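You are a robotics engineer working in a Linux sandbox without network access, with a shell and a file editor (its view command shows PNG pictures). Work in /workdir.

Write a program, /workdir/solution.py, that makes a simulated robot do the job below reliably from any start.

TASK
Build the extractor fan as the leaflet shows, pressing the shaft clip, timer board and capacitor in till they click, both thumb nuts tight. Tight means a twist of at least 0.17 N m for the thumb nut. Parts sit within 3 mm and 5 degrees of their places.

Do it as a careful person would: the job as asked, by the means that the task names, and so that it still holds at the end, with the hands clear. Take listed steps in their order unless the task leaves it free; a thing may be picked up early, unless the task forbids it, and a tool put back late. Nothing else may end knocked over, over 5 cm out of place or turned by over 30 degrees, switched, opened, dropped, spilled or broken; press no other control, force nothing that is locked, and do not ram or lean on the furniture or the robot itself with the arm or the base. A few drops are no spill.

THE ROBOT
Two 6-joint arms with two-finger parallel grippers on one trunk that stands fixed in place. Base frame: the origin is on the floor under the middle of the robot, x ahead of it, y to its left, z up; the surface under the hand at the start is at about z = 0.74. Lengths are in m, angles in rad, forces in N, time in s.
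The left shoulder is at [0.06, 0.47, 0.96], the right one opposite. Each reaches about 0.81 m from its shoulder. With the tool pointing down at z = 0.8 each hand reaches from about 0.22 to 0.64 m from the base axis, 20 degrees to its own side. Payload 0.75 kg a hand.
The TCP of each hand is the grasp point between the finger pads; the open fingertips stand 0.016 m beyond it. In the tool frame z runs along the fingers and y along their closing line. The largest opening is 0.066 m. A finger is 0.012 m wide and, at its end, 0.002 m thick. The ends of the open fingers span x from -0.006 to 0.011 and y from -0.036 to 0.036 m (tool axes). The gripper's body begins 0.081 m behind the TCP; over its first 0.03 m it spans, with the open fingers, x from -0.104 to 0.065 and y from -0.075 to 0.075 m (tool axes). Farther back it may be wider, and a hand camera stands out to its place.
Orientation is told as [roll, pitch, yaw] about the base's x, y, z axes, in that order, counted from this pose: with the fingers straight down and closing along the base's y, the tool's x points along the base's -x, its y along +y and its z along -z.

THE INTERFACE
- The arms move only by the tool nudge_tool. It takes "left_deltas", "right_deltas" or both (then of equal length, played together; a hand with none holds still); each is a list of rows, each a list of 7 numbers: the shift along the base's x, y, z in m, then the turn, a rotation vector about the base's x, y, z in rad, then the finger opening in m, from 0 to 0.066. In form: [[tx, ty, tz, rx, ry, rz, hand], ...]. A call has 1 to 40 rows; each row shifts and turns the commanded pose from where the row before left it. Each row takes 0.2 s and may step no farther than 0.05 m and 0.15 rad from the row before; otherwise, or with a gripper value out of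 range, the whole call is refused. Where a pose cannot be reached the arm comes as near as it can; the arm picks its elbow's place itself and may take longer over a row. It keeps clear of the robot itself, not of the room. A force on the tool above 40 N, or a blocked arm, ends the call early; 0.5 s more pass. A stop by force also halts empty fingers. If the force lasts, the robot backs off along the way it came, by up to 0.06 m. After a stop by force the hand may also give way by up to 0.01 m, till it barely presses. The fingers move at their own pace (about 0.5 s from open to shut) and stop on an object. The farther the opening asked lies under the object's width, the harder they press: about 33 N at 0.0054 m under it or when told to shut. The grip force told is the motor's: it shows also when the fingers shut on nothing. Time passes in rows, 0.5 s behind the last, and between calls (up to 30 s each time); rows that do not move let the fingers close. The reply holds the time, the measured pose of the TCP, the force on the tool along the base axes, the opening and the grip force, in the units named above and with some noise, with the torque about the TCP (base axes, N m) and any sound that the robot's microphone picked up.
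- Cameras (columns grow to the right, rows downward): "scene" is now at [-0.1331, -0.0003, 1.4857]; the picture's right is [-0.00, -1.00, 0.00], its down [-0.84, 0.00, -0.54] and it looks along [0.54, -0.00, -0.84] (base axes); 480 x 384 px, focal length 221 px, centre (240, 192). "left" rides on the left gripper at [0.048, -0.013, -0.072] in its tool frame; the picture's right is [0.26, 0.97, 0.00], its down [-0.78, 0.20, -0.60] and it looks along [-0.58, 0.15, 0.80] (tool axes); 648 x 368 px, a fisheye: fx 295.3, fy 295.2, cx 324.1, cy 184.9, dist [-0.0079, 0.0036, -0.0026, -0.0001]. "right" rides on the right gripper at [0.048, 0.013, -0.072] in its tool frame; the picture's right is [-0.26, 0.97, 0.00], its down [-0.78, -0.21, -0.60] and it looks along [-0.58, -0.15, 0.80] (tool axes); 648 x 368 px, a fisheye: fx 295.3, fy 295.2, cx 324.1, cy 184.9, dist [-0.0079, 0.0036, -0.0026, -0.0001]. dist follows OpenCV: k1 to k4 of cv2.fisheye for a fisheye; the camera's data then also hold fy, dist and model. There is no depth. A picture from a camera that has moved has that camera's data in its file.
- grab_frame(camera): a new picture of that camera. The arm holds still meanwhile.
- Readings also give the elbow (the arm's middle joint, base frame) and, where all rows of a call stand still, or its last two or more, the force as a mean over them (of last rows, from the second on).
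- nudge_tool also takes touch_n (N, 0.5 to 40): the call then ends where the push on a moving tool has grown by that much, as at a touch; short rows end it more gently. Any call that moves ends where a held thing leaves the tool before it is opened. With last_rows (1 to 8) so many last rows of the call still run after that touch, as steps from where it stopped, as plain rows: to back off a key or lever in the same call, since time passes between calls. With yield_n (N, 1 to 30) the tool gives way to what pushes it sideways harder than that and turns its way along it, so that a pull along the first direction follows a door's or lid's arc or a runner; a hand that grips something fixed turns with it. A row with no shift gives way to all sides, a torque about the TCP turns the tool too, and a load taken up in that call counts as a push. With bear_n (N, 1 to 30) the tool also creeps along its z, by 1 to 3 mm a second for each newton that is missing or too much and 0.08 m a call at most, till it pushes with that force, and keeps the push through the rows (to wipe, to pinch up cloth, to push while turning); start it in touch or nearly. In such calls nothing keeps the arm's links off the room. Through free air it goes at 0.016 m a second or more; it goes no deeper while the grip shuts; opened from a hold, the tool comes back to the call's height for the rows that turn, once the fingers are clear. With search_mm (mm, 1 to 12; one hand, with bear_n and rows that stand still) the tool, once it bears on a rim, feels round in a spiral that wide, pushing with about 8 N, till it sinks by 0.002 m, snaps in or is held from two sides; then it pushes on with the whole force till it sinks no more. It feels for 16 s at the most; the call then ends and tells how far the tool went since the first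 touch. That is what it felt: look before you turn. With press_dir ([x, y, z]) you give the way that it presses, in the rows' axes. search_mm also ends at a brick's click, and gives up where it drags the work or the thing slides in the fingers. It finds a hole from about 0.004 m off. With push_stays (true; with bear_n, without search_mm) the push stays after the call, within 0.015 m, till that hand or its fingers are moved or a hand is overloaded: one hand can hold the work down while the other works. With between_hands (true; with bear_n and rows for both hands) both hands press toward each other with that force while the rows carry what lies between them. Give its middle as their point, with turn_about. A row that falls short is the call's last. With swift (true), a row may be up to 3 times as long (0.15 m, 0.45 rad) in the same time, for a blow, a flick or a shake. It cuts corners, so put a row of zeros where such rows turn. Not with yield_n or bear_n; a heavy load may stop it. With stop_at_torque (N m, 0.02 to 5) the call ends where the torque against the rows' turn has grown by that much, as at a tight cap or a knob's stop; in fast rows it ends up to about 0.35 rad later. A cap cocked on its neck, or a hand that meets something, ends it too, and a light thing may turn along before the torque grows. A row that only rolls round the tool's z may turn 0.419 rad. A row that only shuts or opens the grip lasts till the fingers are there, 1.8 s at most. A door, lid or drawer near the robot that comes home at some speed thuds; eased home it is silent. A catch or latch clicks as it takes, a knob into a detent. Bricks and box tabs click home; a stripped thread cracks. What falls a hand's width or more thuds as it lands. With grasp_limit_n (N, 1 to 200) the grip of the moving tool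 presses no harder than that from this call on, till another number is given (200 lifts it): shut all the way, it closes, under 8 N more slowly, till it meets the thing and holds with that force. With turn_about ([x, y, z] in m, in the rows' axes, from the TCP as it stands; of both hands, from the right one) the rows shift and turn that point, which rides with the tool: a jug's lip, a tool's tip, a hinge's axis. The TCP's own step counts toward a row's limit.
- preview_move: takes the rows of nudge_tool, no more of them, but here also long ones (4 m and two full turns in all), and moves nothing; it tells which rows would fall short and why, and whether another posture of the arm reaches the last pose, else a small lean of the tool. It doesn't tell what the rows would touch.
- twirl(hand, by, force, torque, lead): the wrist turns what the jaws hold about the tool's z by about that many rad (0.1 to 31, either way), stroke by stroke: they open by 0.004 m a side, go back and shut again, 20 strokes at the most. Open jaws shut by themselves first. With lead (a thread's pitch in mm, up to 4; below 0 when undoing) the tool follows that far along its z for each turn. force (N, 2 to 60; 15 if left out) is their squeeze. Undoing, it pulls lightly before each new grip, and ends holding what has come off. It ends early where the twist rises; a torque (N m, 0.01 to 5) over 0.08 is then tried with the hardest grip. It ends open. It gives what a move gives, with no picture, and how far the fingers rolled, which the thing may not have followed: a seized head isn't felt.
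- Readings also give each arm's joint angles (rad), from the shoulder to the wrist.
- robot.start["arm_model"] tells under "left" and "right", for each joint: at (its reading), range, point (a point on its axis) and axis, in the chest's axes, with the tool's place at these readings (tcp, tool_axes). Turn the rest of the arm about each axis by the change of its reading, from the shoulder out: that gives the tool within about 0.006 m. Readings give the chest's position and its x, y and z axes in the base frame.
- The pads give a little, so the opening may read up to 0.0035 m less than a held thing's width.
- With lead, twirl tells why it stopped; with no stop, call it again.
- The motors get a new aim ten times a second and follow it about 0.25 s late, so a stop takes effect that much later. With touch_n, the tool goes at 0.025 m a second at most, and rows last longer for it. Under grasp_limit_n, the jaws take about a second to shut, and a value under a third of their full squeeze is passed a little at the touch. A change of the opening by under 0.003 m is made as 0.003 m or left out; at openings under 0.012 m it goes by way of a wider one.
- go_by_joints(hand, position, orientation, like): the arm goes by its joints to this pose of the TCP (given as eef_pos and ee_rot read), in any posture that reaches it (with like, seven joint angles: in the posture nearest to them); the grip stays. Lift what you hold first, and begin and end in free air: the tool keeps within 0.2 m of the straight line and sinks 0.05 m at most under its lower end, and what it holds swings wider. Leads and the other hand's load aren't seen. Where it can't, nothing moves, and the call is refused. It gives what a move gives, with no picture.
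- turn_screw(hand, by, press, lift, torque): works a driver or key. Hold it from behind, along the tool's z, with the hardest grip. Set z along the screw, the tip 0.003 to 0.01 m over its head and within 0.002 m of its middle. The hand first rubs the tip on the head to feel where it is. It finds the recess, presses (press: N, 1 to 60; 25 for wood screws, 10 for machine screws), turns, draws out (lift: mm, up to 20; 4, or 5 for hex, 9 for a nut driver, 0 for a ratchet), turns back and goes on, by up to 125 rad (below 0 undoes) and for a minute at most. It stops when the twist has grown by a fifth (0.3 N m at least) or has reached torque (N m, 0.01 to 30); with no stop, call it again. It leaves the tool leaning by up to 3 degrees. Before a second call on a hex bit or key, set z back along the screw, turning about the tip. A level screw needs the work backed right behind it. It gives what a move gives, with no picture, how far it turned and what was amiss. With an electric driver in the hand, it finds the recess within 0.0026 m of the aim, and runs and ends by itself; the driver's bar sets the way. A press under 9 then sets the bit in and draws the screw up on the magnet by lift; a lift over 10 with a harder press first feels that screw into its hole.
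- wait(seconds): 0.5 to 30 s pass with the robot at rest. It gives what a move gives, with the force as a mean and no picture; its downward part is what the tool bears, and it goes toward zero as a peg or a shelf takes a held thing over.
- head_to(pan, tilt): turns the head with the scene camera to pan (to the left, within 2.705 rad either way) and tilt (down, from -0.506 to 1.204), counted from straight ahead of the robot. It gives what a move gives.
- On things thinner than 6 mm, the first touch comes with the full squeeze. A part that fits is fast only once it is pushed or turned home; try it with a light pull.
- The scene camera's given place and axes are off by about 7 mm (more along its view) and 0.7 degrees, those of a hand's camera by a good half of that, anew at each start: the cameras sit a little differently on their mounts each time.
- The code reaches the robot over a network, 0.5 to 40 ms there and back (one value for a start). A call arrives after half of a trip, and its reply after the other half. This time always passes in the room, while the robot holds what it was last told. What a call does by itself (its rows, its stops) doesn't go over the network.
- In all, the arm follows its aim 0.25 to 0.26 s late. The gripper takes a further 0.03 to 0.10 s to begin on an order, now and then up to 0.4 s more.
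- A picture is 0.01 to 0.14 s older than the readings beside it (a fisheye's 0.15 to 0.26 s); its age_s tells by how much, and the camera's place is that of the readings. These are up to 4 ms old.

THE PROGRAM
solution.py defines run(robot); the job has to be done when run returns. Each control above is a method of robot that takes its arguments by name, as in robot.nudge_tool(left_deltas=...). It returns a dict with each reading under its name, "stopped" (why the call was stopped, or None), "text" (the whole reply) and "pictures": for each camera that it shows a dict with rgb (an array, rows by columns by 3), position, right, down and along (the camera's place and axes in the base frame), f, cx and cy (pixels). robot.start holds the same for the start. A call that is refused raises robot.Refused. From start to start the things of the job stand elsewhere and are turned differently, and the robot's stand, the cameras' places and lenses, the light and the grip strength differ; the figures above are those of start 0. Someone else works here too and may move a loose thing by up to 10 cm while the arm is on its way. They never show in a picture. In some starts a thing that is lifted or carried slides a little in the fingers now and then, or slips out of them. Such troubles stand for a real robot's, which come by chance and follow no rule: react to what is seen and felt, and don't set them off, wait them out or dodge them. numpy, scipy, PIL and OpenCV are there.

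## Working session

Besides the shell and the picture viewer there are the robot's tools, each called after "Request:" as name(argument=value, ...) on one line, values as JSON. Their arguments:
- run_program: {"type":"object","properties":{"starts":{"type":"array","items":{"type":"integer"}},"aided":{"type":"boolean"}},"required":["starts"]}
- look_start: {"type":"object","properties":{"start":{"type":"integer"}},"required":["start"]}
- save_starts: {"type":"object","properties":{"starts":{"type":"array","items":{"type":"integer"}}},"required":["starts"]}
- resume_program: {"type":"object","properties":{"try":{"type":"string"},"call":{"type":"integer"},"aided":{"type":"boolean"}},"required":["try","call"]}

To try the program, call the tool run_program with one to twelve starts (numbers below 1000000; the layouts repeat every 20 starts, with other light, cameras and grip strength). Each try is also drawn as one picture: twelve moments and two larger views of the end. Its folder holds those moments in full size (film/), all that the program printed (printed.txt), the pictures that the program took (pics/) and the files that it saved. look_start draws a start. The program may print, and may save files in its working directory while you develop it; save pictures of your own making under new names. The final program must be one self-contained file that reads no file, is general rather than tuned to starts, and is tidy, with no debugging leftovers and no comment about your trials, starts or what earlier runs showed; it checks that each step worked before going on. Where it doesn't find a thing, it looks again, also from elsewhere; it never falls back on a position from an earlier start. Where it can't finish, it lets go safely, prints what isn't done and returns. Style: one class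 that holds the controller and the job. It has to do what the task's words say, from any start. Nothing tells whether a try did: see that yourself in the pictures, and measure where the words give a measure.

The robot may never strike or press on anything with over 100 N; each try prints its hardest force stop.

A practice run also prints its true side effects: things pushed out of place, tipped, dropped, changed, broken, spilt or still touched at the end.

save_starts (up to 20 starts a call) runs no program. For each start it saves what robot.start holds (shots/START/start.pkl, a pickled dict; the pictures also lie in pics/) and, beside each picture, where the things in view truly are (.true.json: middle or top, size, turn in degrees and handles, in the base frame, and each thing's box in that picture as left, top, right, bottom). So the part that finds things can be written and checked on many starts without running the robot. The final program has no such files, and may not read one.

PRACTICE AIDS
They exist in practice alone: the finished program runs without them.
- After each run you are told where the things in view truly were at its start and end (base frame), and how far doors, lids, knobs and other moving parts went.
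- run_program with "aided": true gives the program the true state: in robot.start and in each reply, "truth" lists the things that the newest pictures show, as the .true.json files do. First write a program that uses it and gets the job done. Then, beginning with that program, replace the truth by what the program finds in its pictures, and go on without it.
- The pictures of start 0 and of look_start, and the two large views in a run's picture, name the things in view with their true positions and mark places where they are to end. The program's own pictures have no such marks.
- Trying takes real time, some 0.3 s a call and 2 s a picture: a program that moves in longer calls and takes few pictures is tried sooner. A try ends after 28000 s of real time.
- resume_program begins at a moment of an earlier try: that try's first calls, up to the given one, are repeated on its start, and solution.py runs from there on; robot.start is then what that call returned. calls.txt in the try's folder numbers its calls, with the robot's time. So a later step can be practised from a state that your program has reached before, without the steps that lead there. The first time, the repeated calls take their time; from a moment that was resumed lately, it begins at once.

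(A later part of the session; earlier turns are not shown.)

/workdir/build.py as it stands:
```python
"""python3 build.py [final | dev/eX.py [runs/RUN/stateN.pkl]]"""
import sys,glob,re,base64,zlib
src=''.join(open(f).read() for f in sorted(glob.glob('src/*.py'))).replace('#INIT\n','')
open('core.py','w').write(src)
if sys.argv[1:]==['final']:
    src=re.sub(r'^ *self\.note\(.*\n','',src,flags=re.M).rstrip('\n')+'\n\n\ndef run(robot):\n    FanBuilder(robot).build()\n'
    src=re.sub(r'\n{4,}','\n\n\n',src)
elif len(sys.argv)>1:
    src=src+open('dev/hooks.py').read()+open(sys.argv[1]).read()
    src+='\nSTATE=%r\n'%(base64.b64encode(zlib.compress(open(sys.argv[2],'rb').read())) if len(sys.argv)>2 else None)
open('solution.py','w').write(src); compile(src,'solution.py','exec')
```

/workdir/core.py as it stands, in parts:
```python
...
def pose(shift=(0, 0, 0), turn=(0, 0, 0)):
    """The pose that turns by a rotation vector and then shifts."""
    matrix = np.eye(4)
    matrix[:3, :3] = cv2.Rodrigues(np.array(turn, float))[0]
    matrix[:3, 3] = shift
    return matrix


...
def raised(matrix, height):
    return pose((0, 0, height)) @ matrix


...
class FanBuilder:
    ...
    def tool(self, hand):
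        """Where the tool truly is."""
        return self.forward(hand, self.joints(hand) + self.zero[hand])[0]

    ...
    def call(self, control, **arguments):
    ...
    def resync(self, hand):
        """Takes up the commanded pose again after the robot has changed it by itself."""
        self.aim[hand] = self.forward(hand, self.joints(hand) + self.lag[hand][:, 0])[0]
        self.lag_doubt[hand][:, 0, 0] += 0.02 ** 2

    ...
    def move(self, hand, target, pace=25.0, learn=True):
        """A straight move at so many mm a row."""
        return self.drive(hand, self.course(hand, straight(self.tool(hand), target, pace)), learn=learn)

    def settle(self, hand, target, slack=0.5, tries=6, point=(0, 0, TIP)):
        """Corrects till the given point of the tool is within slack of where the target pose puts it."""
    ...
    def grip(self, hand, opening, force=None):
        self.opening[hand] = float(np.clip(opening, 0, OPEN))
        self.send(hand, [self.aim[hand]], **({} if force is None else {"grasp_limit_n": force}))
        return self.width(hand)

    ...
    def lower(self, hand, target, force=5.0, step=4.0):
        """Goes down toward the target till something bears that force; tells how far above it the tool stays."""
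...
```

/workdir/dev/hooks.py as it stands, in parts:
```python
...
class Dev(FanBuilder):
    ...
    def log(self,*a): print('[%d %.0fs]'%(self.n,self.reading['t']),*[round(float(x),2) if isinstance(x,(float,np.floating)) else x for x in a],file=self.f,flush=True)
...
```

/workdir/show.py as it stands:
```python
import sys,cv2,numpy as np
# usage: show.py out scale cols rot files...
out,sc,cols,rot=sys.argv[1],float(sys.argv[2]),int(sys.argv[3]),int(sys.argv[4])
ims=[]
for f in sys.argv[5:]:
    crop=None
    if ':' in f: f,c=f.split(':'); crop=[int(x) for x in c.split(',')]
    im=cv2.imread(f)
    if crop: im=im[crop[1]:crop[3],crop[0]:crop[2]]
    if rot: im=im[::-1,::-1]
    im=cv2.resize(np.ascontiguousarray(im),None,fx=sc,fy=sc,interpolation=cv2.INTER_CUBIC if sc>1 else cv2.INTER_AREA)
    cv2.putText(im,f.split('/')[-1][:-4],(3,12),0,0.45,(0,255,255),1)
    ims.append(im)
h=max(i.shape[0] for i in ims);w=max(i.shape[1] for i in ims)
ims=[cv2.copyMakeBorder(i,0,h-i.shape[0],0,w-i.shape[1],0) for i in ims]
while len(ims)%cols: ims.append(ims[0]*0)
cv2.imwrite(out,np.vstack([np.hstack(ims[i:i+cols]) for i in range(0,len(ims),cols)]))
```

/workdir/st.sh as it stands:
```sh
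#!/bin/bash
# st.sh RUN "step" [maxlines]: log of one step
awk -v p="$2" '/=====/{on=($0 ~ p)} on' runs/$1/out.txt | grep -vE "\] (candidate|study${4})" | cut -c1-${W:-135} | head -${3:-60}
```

```bash
cd /workdir; W=170 ./st.sh 048_start1008 "fasten nut 1" 70 | tail -52; for r in runs/04[058]_*; do grep -A1 "\] brace" $r/out.txt | grep "spot cover" | awk '{$1=$2=""; print}' | tr '\n' ' '; echo; done | cut -c1-170
```

```text
[707 1134s] bear 3 [ 0.09 -0.15  1.01] [-1.45, 1.39, 2.62]
[708 1135s] pressed nut 1 0.94 False
[712 1140s] spot cover [-1.12 -1.12 -0.01] [-0.04  0.15 -0.06] found 88 match 0.89
[712 1140s] spot nut 1 [0.47 0.51 0.44] [ 0.05 -0.2   0.  ] found 51 match 0.75
[712 1140s] seated nut 1 [0.59 0.41 1.39] 0.19
[715 1150s] spot cover [-0.39 -1.27  0.25] [-0.08  0.08  0.08] found 207 match 0.65
[722 1159s] brace right 0.21 0.6 3.8 [0.54 0.03 1.51]
[725 1166s] spot cover [-0.07 -0.14 -2.68] [ 0.25 -0.66 -0.09] found 256 match 0.78
[741 1192s] turn nut 1 1.1 1.1 0.06 22.1 [ 0.12  1.06 -0.14] [0.62, 0.39, 10.03]
[742 1195s] turn nut 1 2.2 0.0 0.08 22.1 [ 3.22  1.39 -0.36] [-0.17, -0.42, 10.14]
[743 1197s] turn nut 1 3.3 -1.1 0.14 22.3 [ 3.73  3.69 -0.41] [0.08, 0.08, 10.05]
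[751 1212s] turn nut 1 3.45 2.05 0.09 21.8 [2.44 1.43 0.48] [0.12, 1.16, 10.17]
[752 1214s] turn nut 1 3.6 1.9 0.07 21.8 [2.2  1.62 0.56] [0.4, 0.39, 9.54]
[753 1215s] turn nut 1 3.75 1.75 0.07 21.8 [2.02 1.8  0.56] [0.34, 0.9, 8.38]
[754 1216s] turn nut 1 3.9 1.6 0.03 21.8 [2.02 1.8  0.57] [0.81, 0.03, 9.29]
[755 1218s] turn nut 1 4.05 1.45 0.08 21.8 [2.02 1.8  0.56] [0.05, 0.38, 8.97]
[756 1219s] turn nut 1 4.2 1.3 0.02 21.8 [2.01 1.82 0.46] [0.05, -0.16, 10.65]
[757 1220s] turn nut 1 4.35 1.15 0.05 21.8 [2.01 1.82 0.46] [0.16, -0.25, 10.41]
[758 1222s] turn nut 1 4.5 1.0 0.07 21.8 [1.91 1.91 0.45] [-0.07, -0.46, 10.57]
[759 1223s] turn nut 1 4.65 0.85 0.05 21.8 [1.92 1.91 0.47] [0.76, 0.4, 10.01]
[760 1224s] turn nut 1 4.8 0.7 0.04 21.8 [1.91 1.91 0.46] [-0.31, -0.33, 10.81]
[761 1226s] turn nut 1 4.95 0.55 0.06 21.8 [1.91 1.92 0.26] [0.29, 0.39, 10.32]
[762 1227s] turn nut 1 5.1 0.4 0.04 21.8 [2.01 1.92 0.26] [-0.17, 0.04, 10.55]
[763 1228s] turn nut 1 5.25 0.25 0.05 21.8 [2.   1.92 0.25] [-0.27, -0.53, 10.45]
[764 1230s] turn nut 1 5.4 0.1 0.04 21.8 [2.05 1.92 0.28] [-0.39, -0.29, 10.35]
[765 1231s] turn nut 1 5.55 -0.05 0.06 21.8 [2.02 1.92 0.26] [-0.34, -0.62, 10.78]
[766 1232s] turn nut 1 5.7 -0.2 0.01 21.8 [2.11 1.91 0.26] [-0.35, -0.24, 10.62]
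[767 1234s] turn nut 1 5.85 -0.35 0.07 21.8 [2.14 1.91 0.17] [0.0, -0.42, 10.28]
[768 1235s] turn nut 1 6.0 -0.5 0.05 21.8 [2.14 1.92 0.18] [-0.16, 0.68, 10.46]
[769 1236s] turn nut 1 6.15 -0.65 0.03 21.8 [2.27 2.03 0.2 ] [-0.34, -0.4, 10.53]
[770 1238s] turn nut 1 6.3 -0.8 0.02 21.8 [2.24 2.03 0.18] [-0.11, -0.51, 10.88]
[771 1239s] turn nut 1 6.45 -0.95 0.03 21.8 [2.25 2.04 0.19] [-0.36, -0.92, 10.47]
[772 1240s] turn nut 1 6.6 -1.1 0.02 21.8 [2.38 2.04 0.21] [-0.25, -0.46, 10.31]
[773 1242s] turn nut 1 6.75 -1.25 0.08 21.8 [2.34 1.94 0.18] [-0.42, -0.79, 10.29]
[774 1243s] turn nut 1 6.9 -1.4 0.04 21.8 [2.36 1.93 0.09] [-0.14, -0.92, 10.41]
[775 1244s] turn nut 1 7.05 -1.55 0.02 21.8 [2.26 2.03 0.09] [-0.23, -0.44, 10.05]
[776 1246s] turn nut 1 7.2 -1.7 0.03 21.8 [2.28 2.01 0.1 ] [-0.14, -0.38, 9.83]
[777 1247s] turn nut 1 7.35 -1.85 0.04 21.8 [2.28 2.03 0.  ] [-0.21, -0.09, 10.03]
[778 1248s] turn nut 1 7.5 -2.0 0.06 21.8 [2.33 1.92 0.04] [-0.15, 0.92, 10.1]
[779 1249s] turn nut 1 7.65 -2.15 0.02 21.8 [2.32 1.92 0.03] [0.02, -0.31, 9.8]
[780 1251s] turn nut 1 7.7 -2.2 0.02 21.8 [ 2.2   2.02 -0.08] [0.17, 0.34, 9.41]
[788 1267s] turn nut 1 7.85 2.05 0.07 21.8 [ 1.72  2.01 -0.48] [0.02, -0.47, 9.56]
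[789 1269s] turn nut 1 8.0 1.9 0.07 21.8 [ 1.59  2.1  -0.51] [0.17, 0.04, 10.28]
[790 1270s] turn nut 1 8.15 1.75 0.04 21.8 [ 1.48  2.19 -0.51] [-0.26, 0.36, 9.61]
[791 1271s] turn nut 1 8.3 1.6 0.01 21.8 [ 1.26  2.29 -0.53] [-0.12, 0.74, 9.68]
[792 1273s] turn nut 1 8.45 1.45 0.06 21.8 [ 1.13  2.38 -0.55] [0.25, 0.32, 9.49]
[793 1274s] turn nut 1 8.6 1.3 0.06 21.8 [ 1.55  2.02 -0.53] [-0.19, 0.11, 9.39]
[794 1275s] turn nut 1 8.75 1.15 0.03 21.8 [ 1.64  1.93 -0.53] [-0.22, -0.08, 9.8]
[795 1277s] turn nut 1 8.9 1.0 0.04 21.8 [ 1.64  1.93 -0.53] [-0.68, -0.3, 9.62]
[796 1278s] turn nut 1 9.05 0.85 0.08 21.8 [ 1.64  1.92 -0.53] [0.08, 0.23, 10.63]
[797 1279s] turn nut 1 9.2 0.7 0.11 21.8 [ 1.62  1.93 -0.54] [-0.16, 0.38, 9.77]
[798 1281s] turn nut 1 9.35 0.55 0.06 21.8 [ 1.82  1.84 -0.54] [-0.01, -0.18, 9.97]

  spot cover [ 0.04 -0.77 -0.02] [-0.27 0.15 0.25] found 271 match 0.81   spot cover [-0.36 0.07 -0.33] [ 0.11 -0.35 -0.23] found 255 match 0.80 
  spot cover [-0.1 -0.31 -0.78] [-0.24 -0.19 -0.13] found 267 match 0.81   spot cover [-2.5 -0.6 0.23] [0.19 0.25 0.25] found 253 match 0.81 
  spot cover [0.47 1.05 0.13] [-0.48 0.13 -0.12] found 276 match 0.80 
  spot cover [ 0.05 -0.63 0.63] [-0.05 0.1 0.2 ] found 289 match 0.82   spot cover [0.14 0.62 0.43] [-0.12 0.03 -0.22] found 252 match 0.81 
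  spot cover [ 0.46 -0.86 -0.06] [ 0.02 -0.08 0.42] found 276 match 0.83   spot cover [0.52 0.64 0.78] [-0.14 -0.28 -0.11] found 265 match 0.82 

  spot cover [ 0.38 0.31 -2.97] [ 0.34 -0.63 -0.09] found 265 match 0.78   spot cover [-1.61 0.08 1.5 ] [-0.32 0.39 0.01] found 251 match 0.80 
  spot cover [0.4 0.35 0.1 ] [-0.23 0.03 -0.11] found 282 match 0.83   spot cover [ 0.72 -1.12 1.54] [ 0.16 -0.08 0.15] found 271 match 0.83 
  spot cover [0.33 1.46 0.27] [-0.05 -0.32 -0.29] found 274 match 0.81   spot cover [-0.51 -0.36 0.39] [-0.09 0.36 0.34] found 261 match 0.79 

  spot cover [-0.1 -0.3 -0. ] [-0.1 0.01 0.24] found 270 match 0.80   spot cover [ 1.97 -0.23 -0.17] [-0.05 0.13 -0.35] found 272 match 0.81 
  spot cover [-1.08 2.69 0.92] [0.16 0.43 0.76] found 273 match 0.79   spot cover [ 1.5 0.1 -0.94] [-0.03 -0.26 -0.01] found 226 match 0.79 
  spot cover [1.87 0.5 0.01] [-0.44 0.14 -0.65] found 281 match 0.82   spot cover [-0.05 -1.35 1. ] [ 0.25 -0.3 0.7 ] found 264 match 0.82 
  spot cover [-0.14 0.14 0.03] [ 0.06 -0.06 -0.03] found 273 match 0.81   spot cover [ 0.47 -0.58 0.8 ] [-0.33 -0.04 0.15] found 266 match 0.84 
  spot cover [ 0.31 0.19 -0.2 ] [-0.17 0.07 0.16] found 282 match 0.84   spot cover [0.01 0.06 0.9 ] [ 0.02 0.01 -0.11] found 266 match 0.83 
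  spot cover [-0.09 -0.81 -0.47] [-0. -0.2 0.06] found 271 match 0.80   spot cover [ 1.09 -1.08 1.74] [-0.05 0.21 0.91] found 262 match 0.82 
  spot cover [ 0.92 -1.48 0.57] [-0.24 0.14 -0.4 ] found 279 match 0.82   spot cover [ 0.3 1.03 -0.19] [ 0.01 -0.12 -0.08] found 260 match 0.80 
  spot cover [-0.43 -0.66 0.7 ] [-0.32 0.49 -0.37] found 270 match 0.79   spot cover [ 0.19 -0.03 -1.18] [ 0.19 -0.43 -0.21] found 255 match 0.81 
  spot cover [ 0.02 0.04 -0.94] [ 0.07 -0.17 -0.14] found 282 match 0.81 
  spot cover [-0.31 -0.77 -0.38] [-0.34 -0.04 0.21] found 274 match 0.82   spot cover [-0.89 0.11 0.18] [ 0.01 -0.19 -0.36] found 260 match 0.83 
  spot cover [-1.8 -1.96 -0.88] [-0.24 0.21 0.46] found 275 match 0.82   spot cover [0.5 1.4 0.01] [-0.19 -0.21 -0.35] found 254 match 0.81 
  spot cover [-0.13 0.36 1.57] [-0.08 0.06 0.2 ] found 283 match 0.83   spot cover [-0.33 0.45 0.93] [-0.21 0.89 0.22] found 275 match 0.80   spot cover [-0.15 0.3 0.86] 
  spot cover [-0.2 -0.31 1.12] [-0.33 0.11 0.25] found 276 match 0.86   spot cover [1.02 0.49 0.15] [ 0.09 -0.19 -0.38] found 267 match 0.82 
  spot cover [-0.68 1.34 2.74] [-0.37 0.41 -0.09] found 270 match 0.80   spot cover [ 0.54 0.15 -1.52] [ 0.02 -0.28 -0.08] found 262 match 0.81   spot cover [ 0.83 0.15 -
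  spot cover [ 0.65 -0.29 0.16] [-0.25 0.2 0.33] found 274 match 0.84   spot cover [-0.06 0.06 -0.91] [ 0.14 -0.43 -0.27] found 262 match 0.80 
  spot cover [-2.4 -1.75 0.37] [-0.03 0.26 0.21] found 273 match 0.81   spot cover [ 1.01 1.18 -0.83] [ 0.11 -0.35 -0.04] found 255 match 0.81 
  spot cover [ 0.27 2.01 -0.06] [-0.32 -0.06 -0.09] found 266 match 0.77   spot cover [ 0.14 -1.05 0.68] [ 0.15 -0.18 0.07] found 265 match 0.80 
  spot cover [0.46 1.11 0.1 ] [-0.27 0.06 0.28] found 282 match 0.82   spot cover [-0.11 -0.69 0.23] [ 0.06 -0.12 0.2 ] found 273 match 0.82 
  spot cover [ 0.56 -1.31 -0.12] [-0.19 -0.03 0.56] found 279 match 0.82   spot cover [0.29 0.15 0.41] [-0.12 -0.09 -0.04] found 264 match 0.82 
  spot cover [ 0.2 0.49 -0.24] [ 0.03 0.07 -0.05] found 276 match 0.81   spot cover [ 0.17 -0.28 0.76] [-0.12 -0.21 0.17] found 246 match 0.77 
  spot cover [-0.07 -0.14 -2.68] [ 0.25 -0.66 -0.09] found 256 match 0.78   spot cover [-1.68 -0.56 1.83] [-0.32 0.51 -0.21] found 253 match 0.82 
  spot cover [-0.63 -0.56 0.24] [-0.35 -0.06 0.17] found 256 match 0.77   spot cover [0.98 0.05 0.61] [ 0.15 -0.11 -0.14] found 268 match 0.84 
  spot cover [-0.02 -1.68 -0.43] [-0.12 -0.28 0.49] found 274 match 0.79   spot cover [-0.24 -1.41 -0.09] [-0.09 -0.23 0.41] found 270 match 0.78   spot cover [ 0.24 -1.6
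  spot cover [ 0.52 0.33 -1.28] [ 0.41 -0.12 -0.22] found 273 match 0.80   spot cover [-0.02 -0.38 1.89] [-0.68 0.21 0.06] found 263 match 0.83   spot cover [ 0.78 -0.53 
  spot cover [0.15 0.14 0.2 ] [-0.09 0.12 0.37] found 266 match 0.82   spot cover [1.61 0.24 0.14] [-0.03 0.19 -0.04] found 259 match 0.85 
```

```bash
cd /workdir && python3 dv.py 048_start1008 "(725,)" 2 1; cat src/c_fit.py | head -150
```

```text
# ---------------------------------------------------------------- fitting a model to a picture

# A picture is burnt out where it is brighter than this; an edge that is missing there counts for less.
GLARE = 350


def in_sight(view, points, blockers):
    """Which points lie in the picture with neither the fingers nor a blocker before them."""
    eye = view["camera"][:3, 3]
    free = in_frame(view["lens"], project(view["lens"], apply(inv(view["camera"]), points)))
    for where, solids, margin in [(view["tool"], view["fingers"], 0.8), *[(w, s, 0.3) for w, s in blockers]]:
        free &= ~hidden(apply(inv(where), points), apply(inv(where), eye), solids, margin)
    return free


def visible_edges(view, shape, place, blockers):
    """The edges of a shape at a place that the camera can see, in the base frame."""
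    eye = apply(inv(place), view["camera"][:3, 3])
    edges = outline(shape, eye)
    edges = edges[~hidden(edges[:, :3], eye, shape["solids"])]
    points, turn = apply(place, edges[:, :3]), place[:3, :3].T
    return np.c_[points, edges[:, 3:6] @ turn, edges[:, 6:9] @ turn, edges[:, 9]][in_sight(view, points, blockers)]


def edge_pixels(view, edges):
    """Where edges lie in the picture: pixel, tangent, normal and half width."""
    local = inv(view["camera"])
    centre, ahead, aside = (project(view["lens"], apply(local, edges[:, :3] + shift))
                            for shift in (0, edges[:, 3:6] * 0.5, edges[:, 6:9]))
    tangent = (ahead - centre) / (norm(ahead - centre, axis=1)[:, None] + 1e-9)
    normal = np.c_[-tangent[:, 1], tangent[:, 0]]
    half = ((aside - centre) * normal).sum(1)
    normal *= np.where(half < 0, -1, 1)[:, None]
    return centre, tangent, normal, np.where(edges[:, 9] <= SLOT, np.abs(half).clip(1), 0)


def find_edges(view, edges, reach):
    """The strongest fitting edge near each model edge: its pixel, normal, offset and weight."""
    centre, tangent, normal, half = edge_pixels(view, edges)
    offsets = np.arange(-reach, reach + 0.01, 0.5)

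    def slope(shift):
        spots = centre[:, None] + (offsets + shift[:, None])[..., None] * normal[:, None]
        return sum(sample(view["features"], spots + (along * tangent + 0.7 * normal)[:, None])
                   - sample(view["features"], spots + (along * tangent - 0.7 * normal)[:, None])
                   for along in (-1.3, 0, 1.3)) / 3

    kind = edges[:, 9:].astype(int)
    change = slope(-half) - (slope(half) * (kind <= SLOT)[..., None] if (kind <= SLOT).any() else 0)
    strength = np.where(kind == STEP, norm(change, axis=2), (change * CONTRAST[kind]).sum(2))
    peaks = (strength[:, 1:-1] >= strength[:, :-2]) & (strength[:, 1:-1] >= strength[:, 2:])
    merit = peaks * np.sqrt(strength[:, 1:-1].clip(0)) * np.exp(-0.7 * (offsets[1:-1] / reach) ** 2)
    best, each = merit.argmax(1) + 1, np.arange(len(edges))
    before, top, after = (strength[each, best + k] for k in (-1, 0, 1))
    offset = offsets[best] + 0.25 * np.clip((before - after) / (before - 2 * top + after - 1e-9), -2, 2)
    weight = np.clip((top - 3) / 12, 0, 1) * (merit.max(1) > 0)
    return centre + normal * offset[:, None], normal, offset, weight


def shifted(place, axes, change):
    return axes @ pose(change[:3], change[3:]) @ inv(axes) @ place


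def refine(view, shape, prior, sigma, axes, blockers, change, reaches):
    """Gauss-Newton steps on a change of the prior place, given in axes and held back by sigma."""
    local = inv(view["camera"])
    information, found, count = np.zeros((6, 6)), 0.0, 0
    for reach in reaches:
        place = shifted(prior, axes, change)
        edges = visible_edges(view, shape, place, blockers)
        if len(edges) < 8:
            break
        target, normal, offset, weight = find_edges(view, edges, reach)
        glare = sample(view["features"], target - normal * offset[:, None])[:, 0] > GLARE
        own = apply(inv(place), edges[:, :3])

        def across(trial):
            return (project(view["lens"], apply(local @ shifted(prior, axes, trial), own)) * normal).sum(1)

        goal, start, first = (target * normal).sum(1), across(change), change
        steps = np.array([1e-2] * 3 + [1e-4] * 3)
        jacobian = np.stack([(across(change + d) - start) / s for d, s in zip(np.diag(steps), steps)], 1)
        for scale in (0.5, 0.3, 0.2, 0.2):
            miss = goal - start - jacobian @ (change - first)
            trust = weight / (1 + (miss / (scale * reach)) ** 2) ** 2 * (4 / reach ** 2)
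            information = jacobian.T @ (jacobian * trust[:, None])
            change = change + np.linalg.solve(information + np.diag(sigma ** -2.0),
                                              jacobian.T @ (trust * miss) - change / sigma ** 2)
        hits = weight * np.exp(-(miss / shape["fuzz"]) ** 2)
        found, count = hits.sum(), (1 - 0.7 * glare * (1 - hits)).sum()
    return {"place": shifted(prior, axes, change), "change": change, "information": information,
            "found": found, "match": found / max(count, 20)}


def guesses(view, shape, prior, sigma, axes, blockers, tries):
    """Promising changes of the prior place, from a random search on a blurred picture."""
    edges = visible_edges(view, shape, prior, blockers)
    if len(edges) < 8:
        return []
    edges = edges[::1 + len(edges) // 160]
    _, _, normal, half = edge_pixels(view, edges)
    own, local = apply(inv(axes), edges[:, :3]), inv(view["camera"]) @ axes
    kind, random = edges[:, 9].astype(int), np.random.default_rng(0)

    def scores(changes, blur):
        image = cv2.GaussianBlur(view["features"], (0, 0), blur)
        moved = own @ Rotation.from_rotvec(changes[:, 3:]).as_matrix().transpose(0, 2, 1) + changes[:, None, :3]
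        pixels = project(view["lens"], apply(local, moved))
        step = normal * (half + 1.6 * blur)[:, None]
        low, middle, high = (sample(image, pixels + k * step) for k in (-1, 0, 1))
        ridge, slope = ((change * CONTRAST[kind]).sum(2) for change in (2 * middle - low - high, high - low))
        rise = np.where(kind == STEP, norm(high - low, axis=2), slope)
        strength = np.where(kind <= SLOT, ridge - np.abs(slope) / 2, rise / 2)
        return (np.tanh(strength.clip(0) / 20) * in_frame(view["lens"], pixels)).mean(1) \
            - 0.004 * ((changes / sigma) ** 2).sum(1)

    changes = random.normal(size=(tries, 6)) * sigma
    changes = changes[np.argsort(-scores(changes, 2.5))[:12]]
    for spread, blur in ((0.3, 2.5), (0.2, 2.0), (0.12, 1.6), (0.07, 1.2)):
        near = changes[:, None] + random.normal(size=(12, tries // 30, 6)) * sigma * spread
        near[:, 0] = changes
        merit = scores(near.reshape(-1, 6), blur).reshape(12, -1)
        changes = near[np.arange(12), merit.argmax(1)]
    return list(changes[np.argsort(-merit.max(1))[:4]])


def fit(view, shape, prior, sigma, axes=None, blockers=(), tries=0):
    """The place near the prior where the shape matches the picture best.

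    sigma tells how far it may be shifted (mm) and turned (degrees) along and about the given axes."""
    sigma = np.r_[sigma[:3], np.radians(sigma[3:])]
    axes = prior if axes is None else axes
    starts = [np.zeros(6)] + (guesses(view, shape, prior, sigma, axes, blockers, tries) if tries else [])
    fits = [refine(view, shape, prior, sigma, axes, blockers, start, (6, 4, 2.5, 2)) for start in starts]
    return max(fits, key=lambda f: f["found"] - 0.3 * ((f["change"] / sigma) ** 2).sum())


# ---------------------------------------------------------------- searching pictures by colour

WOOD = (0, 0, -0.15)


def silhouette(view, points):
    """The pixels that the hull of these points covers."""
    mask = np.zeros(view["rgb"].shape[:2], np.uint8)
    pixels = project(view["lens"], apply(inv(view["camera"]), points))
    return cv2.fillConvexPoly(mask, cv2.convexHull(np.round(pixels).astype(np.int32)), 1) > 0
```

View /workdir/pics/m.png

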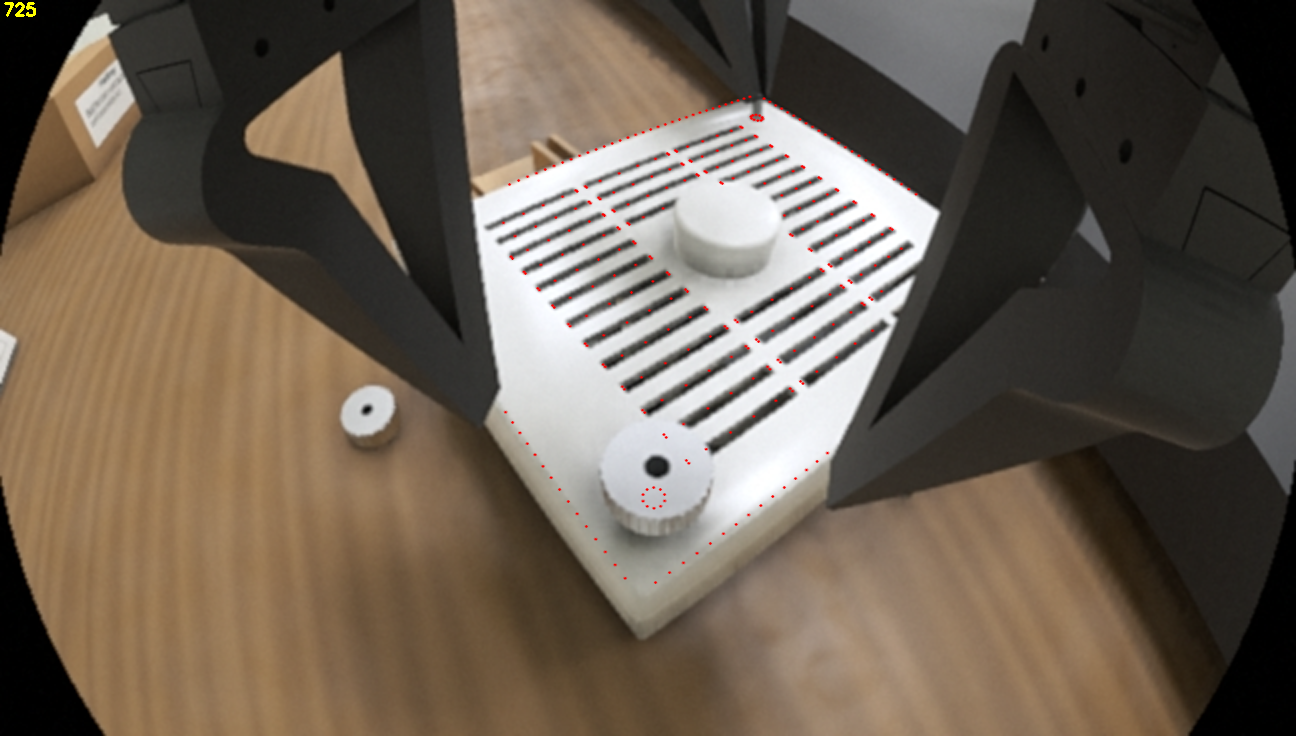

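```bash
cd /workdir && W=170 ./st.sh 048_start1008 "fasten nut 1" 90 | tail -20; grep calibrated runs/048_start1008/out.txt runs/040_start128/out.txt -A1 | cut -c1-330; grep "turn nut 1" runs/040_start128/out.txt | head -30 | cut -c1-100; sed -n 795,812p runs/048_start1008/calls.txt | cut -c1-250
```

```text
[795 1277s] turn nut 1 8.9 1.0 0.04 21.8 [ 1.64  1.93 -0.53] [-0.68, -0.3, 9.62]
[796 1278s] turn nut 1 9.05 0.85 0.08 21.8 [ 1.64  1.92 -0.53] [0.08, 0.23, 10.63]
[797 1279s] turn nut 1 9.2 0.7 0.11 21.8 [ 1.62  1.93 -0.54] [-0.16, 0.38, 9.77]
[798 1281s] turn nut 1 9.35 0.55 0.06 21.8 [ 1.82  1.84 -0.54] [-0.01, -0.18, 9.97]
[799 1282s] turn nut 1 9.5 0.4 0.14 21.8 [ 1.93  1.84 -0.54] [0.09, 0.1, 9.1]
[800 1283s] turn nut 1 9.65 0.25 0.17 21.8 [ 2.13  1.68 -0.72] [-0.32, 0.21, 8.84]
[801 1285s] turn nut 1 9.8 0.1 0.15 21.8 [ 2.34  1.36 -0.41] [-0.25, -0.47, 10.25]
[802 1286s] turn nut 1 9.95 -0.05 0.16 21.8 [ 2.25  1.36 -0.51] [-0.83, -0.04, 10.15]
[803 1287s] turn nut 1 10.1 -0.2 0.15 21.8 [ 2.29  1.26 -0.48] [-0.42, 0.03, 10.23]
[804 1289s] turn nut 1 10.25 -0.35 0.17 21.8 [ 2.3   1.27 -0.46] [-0.62, -0.76, 10.45]
[805 1290s] turn nut 1 10.4 -0.5 0.18 21.8 [ 2.32  1.27 -0.45] [-0.45, -0.19, 9.94]
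[806 1291s] turn nut 1 10.55 -0.65 0.19 21.8 [ 2.43  1.16 -0.45] [-0.6, -0.38, 10.67]
[807 1293s] turn nut 1 10.7 -0.8 0.23 21.8 [ 2.33  1.17 -0.55] [-0.62, -0.65, 10.02]
[808 1294s] turn nut 1 10.85 -0.95 0.17 21.8 [ 2.35  1.17 -0.43] [-0.91, -0.14, 10.11]
[809 1295s] turn nut 1 11.0 -1.1 0.22 21.8 [ 2.38  1.07 -0.41] [-0.26, -0.61, 10.85]
[810 1297s] turn nut 1 11.15 -1.25 0.23 21.8 [ 2.41  1.15 -0.39] [-0.12, 0.31, 8.87]
[811 1298s] turn nut 1 11.3 -1.4 0.16 21.8 [ 2.43  1.16 -0.48] [0.32, 0.07, 9.25]
[815 1304s] tightened nut 1 [0.17 0.22 0.23 0.16] 0.23
[815 1304s] TRUE nut 1 [132.21 -55.97   7.  ] 32 0 H (array([299., 157., 782.]), 13.0)
[815 1304s] TRUE nut 1 [74.81 59.91 82.  ] -131 0 H (array([299., 157., 782.]), 13.0)
runs/048_start1008/out.txt:[60 131s] calibrated [1.9  2.56 2.79 1.51 2.19 3.56 1.53 3.93 4.83 3.07 1.88 2.67 6.67 2.94 1.54 3.04 2.13 4.37 5.69 4.48 4.7  2.12] [-25.92  -3.66  -0.49  80.03 -44.79   4.94   6.3    0.37  -5.97] [ -5.41   2.1    3.86   6.14 -32.17  43.05   3.33  -1.33  -4.8 ]
runs/048_start1008/out.txt-[60 131s] candidate cover [ 616. -194.] 0.82 [0.89, 0.86]
--
runs/048_start1008/out.txt:[110 278s] calibrated [3.12 3.25 3.1  3.3  2.96 5.13 2.32 3.92 5.73 4.   3.2  2.81 3.27 4.64 2.05 5.84 1.53 5.2  5.53 5.75 3.83 5.63 6.94 5.94 5.21 6.22 4.26 6.42 1.62 4.3  6.36] [-24.32  -6.41   2.75  79.33 -46.07   5.04   5.98   0.75  -6.13] [ -6.34  -0.14   1.62   4.4  -29.    45.14   4.99   0.39  -
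runs/048_start1008/out.txt-[110 278s] ===== install mount
--
runs/040_start128/out.txt:[60 135s] calibrated [3.99 1.81 4.3  2.03 3.92 2.95 1.9  3.46 2.34 3.87 2.19 2.81 4.59 2.09 2.15 2.77 1.5  2.99 4.   3.39 2.15 3.68] [-25.58  -3.95   0.72  79.72 -44.98   9.67   2.12   1.04   0.51] [ -5.88   2.93   2.61   6.27 -31.33  40.87  -2.64   1.3    2.13]
runs/040_start128/out.txt-[60 135s] candidate cover [ 616. -194.] 0.82 [0.89, 0.86]
--
runs/040_start128/out.txt:[109 283s] calibrated [4.65 2.41 5.06 2.97 3.28 4.18 2.3  4.64 3.56 3.86 2.7  3.83 3.43 3.17 2.36 3.87 1.69 2.36 4.93 3.78 4.82 3.51 6.19 5.39 6.51 6.37 4.22 4.14 3.93 3.03 4.49] [-24.34  -6.31   3.6   79.32 -46.26   9.74   1.81   1.35   0.34] [ -6.22   2.81  -1.83   4.96 -27.88  42.56  -1.25   2.52   3
runs/040_start128/out.txt-[109 283s] ===== install mount
[731 1165s] turn nut 1 1.1 1.1 0.05 21.8 [ 0.13 -0.17  0.39] [-0.53, -0.4, 9.5]
[732 1168s] turn nut 1 2.2 0.0 0.06 21.8 [0.01 1.34 0.18] [-0.43, -0.08, 9.35]
[733 1170s] turn nut 1 3.3 -1.1 0.03 21.8 [0.03 1.87 0.25] [-0.87, -1.16, 10.56]
[734 1173s] turn nut 1 4.4 -2.2 0.06 21.8 [ 0.72  0.99 -0.24] [-0.39, 1.05, 7.7]
[739 1186s] turn nut 1 5.5 1.1 0.11 21.8 [-0.76  1.22 -0.13] [-0.87, -1.15, 9.48]
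[740 1189s] turn nut 1 6.6 0.0 0.06 21.8 [-2.03  2.67 -0.24] [-0.74, -0.74, 9.08]
[741 1192s] turn nut 1 7.7 -1.1 0.04 21.8 [-1.16  2.45  0.09] [-0.28, -0.1, 7.94]
[742 1194s] turn nut 1 8.8 -2.2 0.04 21.8 [-0.53  1.87 -0.66] [-0.13, 0.74, 6.58]
[747 1208s] turn nut 1 9.9 1.1 0.06 21.8 [-0.1   0.65 -0.66] [-0.62, 0.6, 7.54]
[748 1211s] turn nut 1 11.0 0.0 0.01 21.8 [-0.84  2.4  -0.35] [-0.44, -0.08, 8.59]
[749 1213s] turn nut 1 12.1 -1.1 0.07 21.8 [ 0.38  2.78 -0.31] [-0.54, -0.85, 8.37]
[750 1216s] turn nut 1 13.2 -2.2 0.1 21.8 [ 1.47  2.19 -0.92] [0.19, 1.8, 5.5]
[756 1231s] turn nut 1 14.3 1.1 0.01 21.8 [ 0.45  1.72 -0.82] [-0.57, 0.48, 7.3]
[757 1234s] turn nut 1 15.4 0.0 0.04 21.8 [-0.52  2.17 -0.65] [-0.42, 0.19, 6.56]
[758 1236s] turn nut 1 16.5 -1.1 0.03 21.8 [-0.27  1.84 -0.85] [0.18, 1.11, 6.7]
[759 1239s] turn nut 1 17.6 -2.2 0.04 21.8 [-0.14  1.66 -0.98] [-0.1, 0.23, 6.56]
[765 1254s] turn nut 1 18.7 1.1 0.07 21.8 [ 0.38  1.62 -0.47] [-0.45, 0.41, 7.78]
[766 1256s] turn nut 1 19.8 0.0 0.04 21.8 [-0.76  2.68 -0.68] [0.25, 0.67, 7.74]
[767 1259s] turn nut 1 20.9 -1.1 0.0 21.8 [-0.4   1.95 -0.56] [0.22, 0.61, 5.93]
[768 1261s] turn nut 1 22.0 -2.2 0.04 21.8 [-0.13  1.68 -0.56] [-0.35, 0.8, 7.61]
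[776 1278s] turn nut 1 23.1 1.1 0.05 21.8 [ 1.99  1.47 -0.39] [-0.79, 0.84, 7.9]
[777 1281s] turn nut 1 24.2 0.0 0.07 21.8 [ 1.08  1.16 -0.46] [-0.46, 0.64, 7.02]
[778 1284s] turn nut 1 25.3 -1.1 0.03 21.8 [ 0.32  0.79 -0.52] [0.01, 0.87, 6.2]
[779 1286s] turn nut 1 26.4 -2.2 0.0 21.8 [-0.03  0.97 -0.66] [0.11, 0.37, 7.53]
[787 1303s] turn nut 1 27.5 1.1 0.01 21.8 [ 1.07  1.28 -0.08] [-0.46, -0.97, 8.45]
[788 1306s] turn nut 1 28.6 0.0 0.05 21.8 [-1.27  2.66 -0.08] [-0.75, 0.2, 9.21]
[789 1308s] turn nut 1 29.7 -1.1 0.02 21.8 [-0.99  2.13 -0.12] [-0.31, 1.01, 5.91]
[790 1311s] turn nut 1 30.8 -2.2 0.06 21.8 [ 0.3   1.33 -0.49] [-0.45, 0.72, 6.62]
[798 1329s] turn nut 1 31.9 1.1 0.06 21.8 [ 0.33  1.54 -0.01] [-0.32, 0.39, 7.93]
[799 1331s] turn nut 1 33.0 0.0 0.05 21.8 [-1.6   2.92 -0.02] [-0.27, 0.17, 7.93]
795 1276.7 s nudge_tool
796 1278.1 s nudge_tool
797 1279.4 s nudge_tool
798 1280.7 s nudge_tool
799 1282.0 s nudge_tool
800 1283.4 s nudge_tool
801 1284.7 s nudge_tool
802 1286.0 s nudge_tool
803 1287.4 s nudge_tool
804 1288.7 s nudge_tool
805 1290.0 s nudge_tool
806 1291.3 s nudge_tool
807 1292.7 s nudge_tool
808 1294.0 s nudge_tool
809 1295.3 s nudge_tool
810 1296.7 s nudge_tool
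811 1298.0 s nudge_tool
812 1299.3 s nudge_tool
```

```bash
cd /workdir && grep -E "route|inhand" runs/048_start1008/out.txt | cut -c1-110 | awk 'NR%1==0' | head -60; ls runs/048_start1008/*.pkl; cat > dev/e72.py <<'EOF'
def experiment(b):
    h='left'
    b.opening={'left':0.0,'right':0.0}
    for i in range(3):
        r=b.call('wait',seconds=1); b.log(r['left_mean force'],r['left_torque'],r['right_mean force'])
    for c in ('left','right','scene'): b.robot.grab_frame(camera=c)
    b.resync(h)
    b.grip(h,40); r=b.call('wait',seconds=1); b.log('open',r['left_mean force'],r['left_torque'],b.tool(h)[:3,3])
    T=b.tool(h); b.robot.grab_frame(camera='left')
    b.move(h,raised(T,10),3); r=b.call('wait',seconds=1); b.log('up',r['left_mean force'],r['left_torque'],b.tool(h)[:3,3])
    b.log('gap',b.lower(h,raised(T,-6),4,1.5))
    b.move(h,raised(T,10),3); b.settle(h,raised(T,4)); b.grip(h,0,200)
    for i in range(8):
        b.move(h,pose(T[:3,3])@pose(turn=(0,0,-0.15*(i+1)))@pose(-T[:3,3])@raised(T,4),learn=False); b.log('turn',b.reading['left_torque'],b.reading['left_mean force'])
EOF
python3 build.py dev/e72.py runs/048_start1008/state815.pkl
```

```text
[65 181s] route housing left 30 1.91 [315. 135. 740.] True
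[78 211s] inhand housing below tcp 14.63 tilt 1 1.38 err [0.   0.   0.04] w 6.3
[81 221s] inhand housing below tcp 13.1 tilt 0 0.51 err [ 0.    0.   -0.86] w 6.3
[110 278s] route mount right 3 6.7 [450.  30. 740.] False
[124 300s] inhand mount below tcp 17.52 tilt 1 2.17 err [ 0.    0.   -0.49] w 4.5
[126 303s] inhand mount below tcp 17.91 tilt 1 0.53 err [ 0.    0.   -0.44] w 4.5
[135 316s] route mount left 0 2.94 [293.27 129.45 744.  ] True
[149 340s] inhand mount below tcp 16.27 tilt 0 1.39 err [ 0.    0.   -1.62] w 4.3
[151 344s] inhand mount below tcp 16.52 tilt 1 0.84 err [ 0.74 -0.33 -0.75] w 4.3
[162 357s] inhand mount below tcp 15.71 tilt 1 0.35 err [ 1.51 -0.01 -1.57] w 4.3
[200 413s] route flap left 2 1.89 [253.19 186.11 743.3 ] True
[214 429s] inhand flap below tcp 39.05 tilt 0 1.2 err [ 0.    0.   -0.11] w 1.6
[218 436s] inhand flap below tcp 45.56 tilt 5 5.38 err [1.99 2.32 3.94] w 1.6
[226 444s] inhand flap below tcp 43.92 tilt 5 0.61 err [1.87 1.97 2.57] w 1.6
[240 463s] inhand flap below tcp 43.72 tilt 6 0.93 err [1.52 1.63 2.4 ] w 1.6
[257 485s] inhand flap below tcp 43.45 tilt 6 3.23 err [-0.46 -0.36  2.24] w 1.6
[293 538s] route motor left 0 2.11 [294.33 132.42 743.01] True
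[306 555s] inhand motor below tcp 19.12 tilt 1 0.6 err [0.   0.   0.91] w 4.9
[310 562s] inhand motor below tcp 20.03 tilt 1 1.86 err [ 0.51 -1.29 -0.92] w 4.9
[318 571s] inhand motor below tcp 20.05 tilt 2 0.36 err [ 1.07 -0.12 -0.91] w 4.9
[345 607s] route impeller left 0 2.14 [291.73 136.41 765.01] True
[357 624s] inhand impeller below tcp 11.33 tilt 0 0.47 err [0.   0.   1.24] w 14.8
[359 629s] inhand impeller below tcp 9.84 tilt 1 0.8 err [ 0.41  0.45 -0.35] w 14.8
[367 638s] inhand impeller below tcp 9.89 tilt 0 0.41 err [ 0.63 -0.03 -0.22] w 14.8
[391 671s] route clip left 0 2.78 [292.   135.57 779.98] True
[405 694s] inhand clip below tcp 12.84 tilt 0 0.47 err [ 0.    0.   -0.16] w 13.5
[408 704s] inhand clip below tcp 10.04 tilt 1 0.74 err [ 1.47 -0.87 -2.89] w 13.5
[417 714s] inhand clip below tcp 9.48 tilt 0 0.5 err [ 0.11 -0.58 -1.03] w 13.5
[435 737s] route board left 2 2.35 [379.39 121.16 745.11] True
[446 751s] inhand board below tcp 29.87 tilt 0 0.68 err [ 0.   0.  -0.3] w 0.7
[448 758s] inhand board below tcp 30.33 tilt 0 0.26 err [0.13 0.5  0.42] w 0.7
[455 766s] inhand board below tcp 30.82 tilt 0 0.33 err [0.85 0.44 0.79] w 0.7
[479 798s] route capacitor left 3 8.36 [480. 180. 740.] False
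[493 825s] inhand capacitor below tcp 6.54 tilt 90 90.03 err [ 0.    0.   -0.71] w 23.6
[495 831s] inhand capacitor below tcp 9.62 tilt 2 1.12 err [0.   0.   1.07] w 23.6
[504 844s] route capacitor left 0 2.73 [365.59 180.03 743.6 ] True
[518 864s] inhand capacitor below tcp 24.93 tilt 1 0.48 err [0.   0.   0.73] w 23.4
[520 867s] inhand capacitor below tcp 24.59 tilt 0 0.36 err [1.16 0.07 0.34] w 23.4
[528 876s] inhand capacitor below tcp 24.07 tilt 0 0.65 err [ 0.99 -0.03  0.  ] w 23.4
[548 903s] route ring left 1 3.13 [290.13 137.11 789.39] True
[562 922s] inhand ring below tcp 15.9 tilt 0 0.19 err [0.   0.   2.81] w 50.9
[564 929s] inhand ring below tcp 12.94 tilt 1 0.78 err [ 0.32 -0.68 -0.24] w 50.9
[574 940s] inhand ring below tcp 12.55 tilt 0 0.42 err [-0.15 -1.1  -0.67] w 50.9
[590 961s] route filter right 2 5.62 [290.86 137.98 792.48] True
[603 984s] inhand filter below tcp 15.71 tilt 0 0.5 err [0.   0.   0.65] w 56.0
[605 990s] inhand filter below tcp 15.76 tilt 0 0.44 err [-0.25  0.25  0.74] w 56.0
[613 999s] inhand filter below tcp 15.52 tilt 1 0.26 err [ 0.34 -0.52  0.48] w 56.0
[629 1021s] route cover right 30 3.78 [311.5  142.94 786.3 ] True
[643 1039s] inhand cover below tcp 25.19 tilt 0 0.29 err [0.   0.   0.04] w 34.4
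[645 1046s] inhand cover below tcp 25.81 tilt 1 0.53 err [ 0.71 -0.01  0.65] w 34.4
[655 1057s] inhand cover below tcp 25.25 tilt 0 0.15 err [0.19 0.72 0.09] w 34.4
[676 1086s] route nut 1 left 2 4.28 [370.73 219.54 816.72] True
[691 1111s] inhand nut 1 below tcp 12.81 tilt 1 0.65 err [0.   0.   1.52] w 22.7
[693 1117s] inhand nut 1 below tcp 11.27 tilt 1 0.94 err [-0.64  0.3  -0.08] w 22.7
[698 1122s] inhand nut 1 below tcp 11.88 tilt 1 0.86 err [0.75 1.25 0.5 ] w 22.7
[815 1304s] route nut 2 left 0 1.87 [250.76  64.99 815.31] True
[828 1327s] inhand nut 2 below tcp 12.42 tilt 1 0.9 err [0.   0.   0.61] w 22.5
[830 1332s] inhand nut 2 below tcp 10.73 tilt 1 0.57 err [ 2.82  1.73 -1.06] w 22.5
[835 1336s] inhand nut 2 below tcp 11.14 tilt 1 0.25 err [ 0.68  0.39 -0.66] w 22.5
runs/048_start1008/state0.pkl
runs/048_start1008/state110.pkl
runs/048_start1008/state200.pkl
runs/048_start1008/state293.pkl
runs/048_start1008/state345.pkl
runs/048_start1008/state391.pkl
runs/048_start1008/state435.pkl
runs/048_start1008/state479.pkl
runs/048_start1008/state548.pkl
runs/048_start1008/state590.pkl
runs/048_start1008/state629.pkl
runs/048_start1008/state65.pkl
runs/048_start1008/state676.pkl
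runs/048_start1008/state815.pkl
runs/048_start1008/state992.pkl
runs/048_start1008/state994.pkl
runs/048_start1008/views.pkl
runs/048_start1008/views2.pkl
runs/048_start1008/views3.pkl
```

Request:
resume_program(try="048_start1008", call=807, aided=true)

```text
start 1008: the program ran to its end; ended at 1327 s after 30 calls; force stops 0; side effects: wf housing is still touched; wf nut1 is still touched; picture: runs/051_start1008/film.png
truly, at the start (base frame, m): fan housing middle [0.401, 0.252, 0.782], turned -180.0 degrees; draught flap middle [0.321, 0.003, 0.781], turned -76.0 degrees; rubber motor mount middle [0.56, -0.009, 0.748], turned -149.0 degrees; fan motor middle [0.593, 0.333, 0.763], turned -105.0 degrees; blue impeller middle [0.342, 0.457, 0.75], turned 92.0 degrees; grey inlet ring middle [0.67, 0.49, 0.747], turned -176.0 degrees; round lint filter middle [0.361, -0.195, 0.747], turned -109.0 degrees; grille cover middle [0.608, -0.191, 0.76], turned -80.0 degrees; timer board middle [0.361, 0.013, 0.779], turned -166.0 degrees; capacitor middle [0.46, -0.103, 0.752], turned -54.0 degrees; thumb nut middle [0.443, 0.121, 0.747], turned 45.0 degrees; small slotted holder middle [0.343, 0.008, 0.756], turned -76.0 degrees
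truly, at the end (base frame, m): fan housing middle [0.299, 0.157, 0.782], turned 13.0 degrees; grey inlet ring middle [0.281, 0.142, 0.797], turned 106.0 degrees; round lint filter middle [0.281, 0.142, 0.8], turned 23.0 degrees; grille cover middle [0.301, 0.146, 0.806], turned 13.0 degrees; capacitor middle [0.355, 0.184, 0.771], turned 27.0 degrees; thumb nut middle [0.443, 0.121, 0.747], turned 45.0 degrees; thumb nut middle [0.362, 0.221, 0.822], turned -152.0 degrees; small slotted holder middle [0.342, 0.008, 0.756], turned -76.0 degrees
```

```bash
cd /workdir && cut -c1-170 runs/051_start1008/out.txt; ls runs/051_start1008/pics; python3 show.py pics/m.png 1 2 0 runs/051_start1008/pics/*left.png runs/051_start1008/pics/*right.png
```

```text
[816 1294s] [3.27, -0.86, 0.0] [0.09, 0.18, 0.18] [-0.18, 0.5, 9.19]
[817 1296s] [3.12, -1.14, -0.07] [0.1, 0.15, 0.19] [-0.15, 0.64, 9.01]
[818 1297s] [3.09, -1.15, 0.02] [0.07, 0.11, 0.18] [-0.11, 0.7, 9.1]
[820 1300s] open [1.44, -1.3, -1.04] [0.0, -0.04, 0.06] [368.99 215.29 828.84]
[822 1303s] up [-0.06, 0.31, -1.54] [-0.01, -0.02, 0.05] [366.52 213.47 842.02]
[823 1305s] lower [ 0.24  0.02 18.87] [-1.71, 1.34, 0.48]
[824 1306s] lower [ 0.34  0.03 18.87] [-1.47, 1.01, 0.36]
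[825 1308s] lower [ 0.34  0.02 18.87] [-1.05, 0.58, 0.33]
[825 1308s] gap 18.87
[834 1318s] turn [0.01, -0.18, 0.04] [0.54, 0.56, 0.05]
[835 1319s] turn [-0.04, -0.22, 0.07] [0.62, -0.05, 0.27]
[836 1321s] turn [-0.05, -0.15, 0.04] [-0.93, 0.13, -0.34]
[837 1322s] turn [-0.04, -0.12, 0.02] [-1.1, 0.44, 0.11]
[838 1323s] turn [0.0, -0.02, 0.05] [-0.64, 0.17, 0.05]
[839 1325s] turn [0.03, -0.11, 0.07] [-0.36, 0.45, 0.02]
[840 1326s] turn [-0.03, -0.19, 0.02] [-0.64, 1.15, 0.21]
[841 1327s] turn [-0.13, -0.05, 0.08] [-2.37, 4.31, 0.76]
[841 1327s] cpu 0.2
864_left.json
864_left.png
865_right.json
865_right.png
866_scene.json
866_scene.png
869_left.json
869_left.png
```

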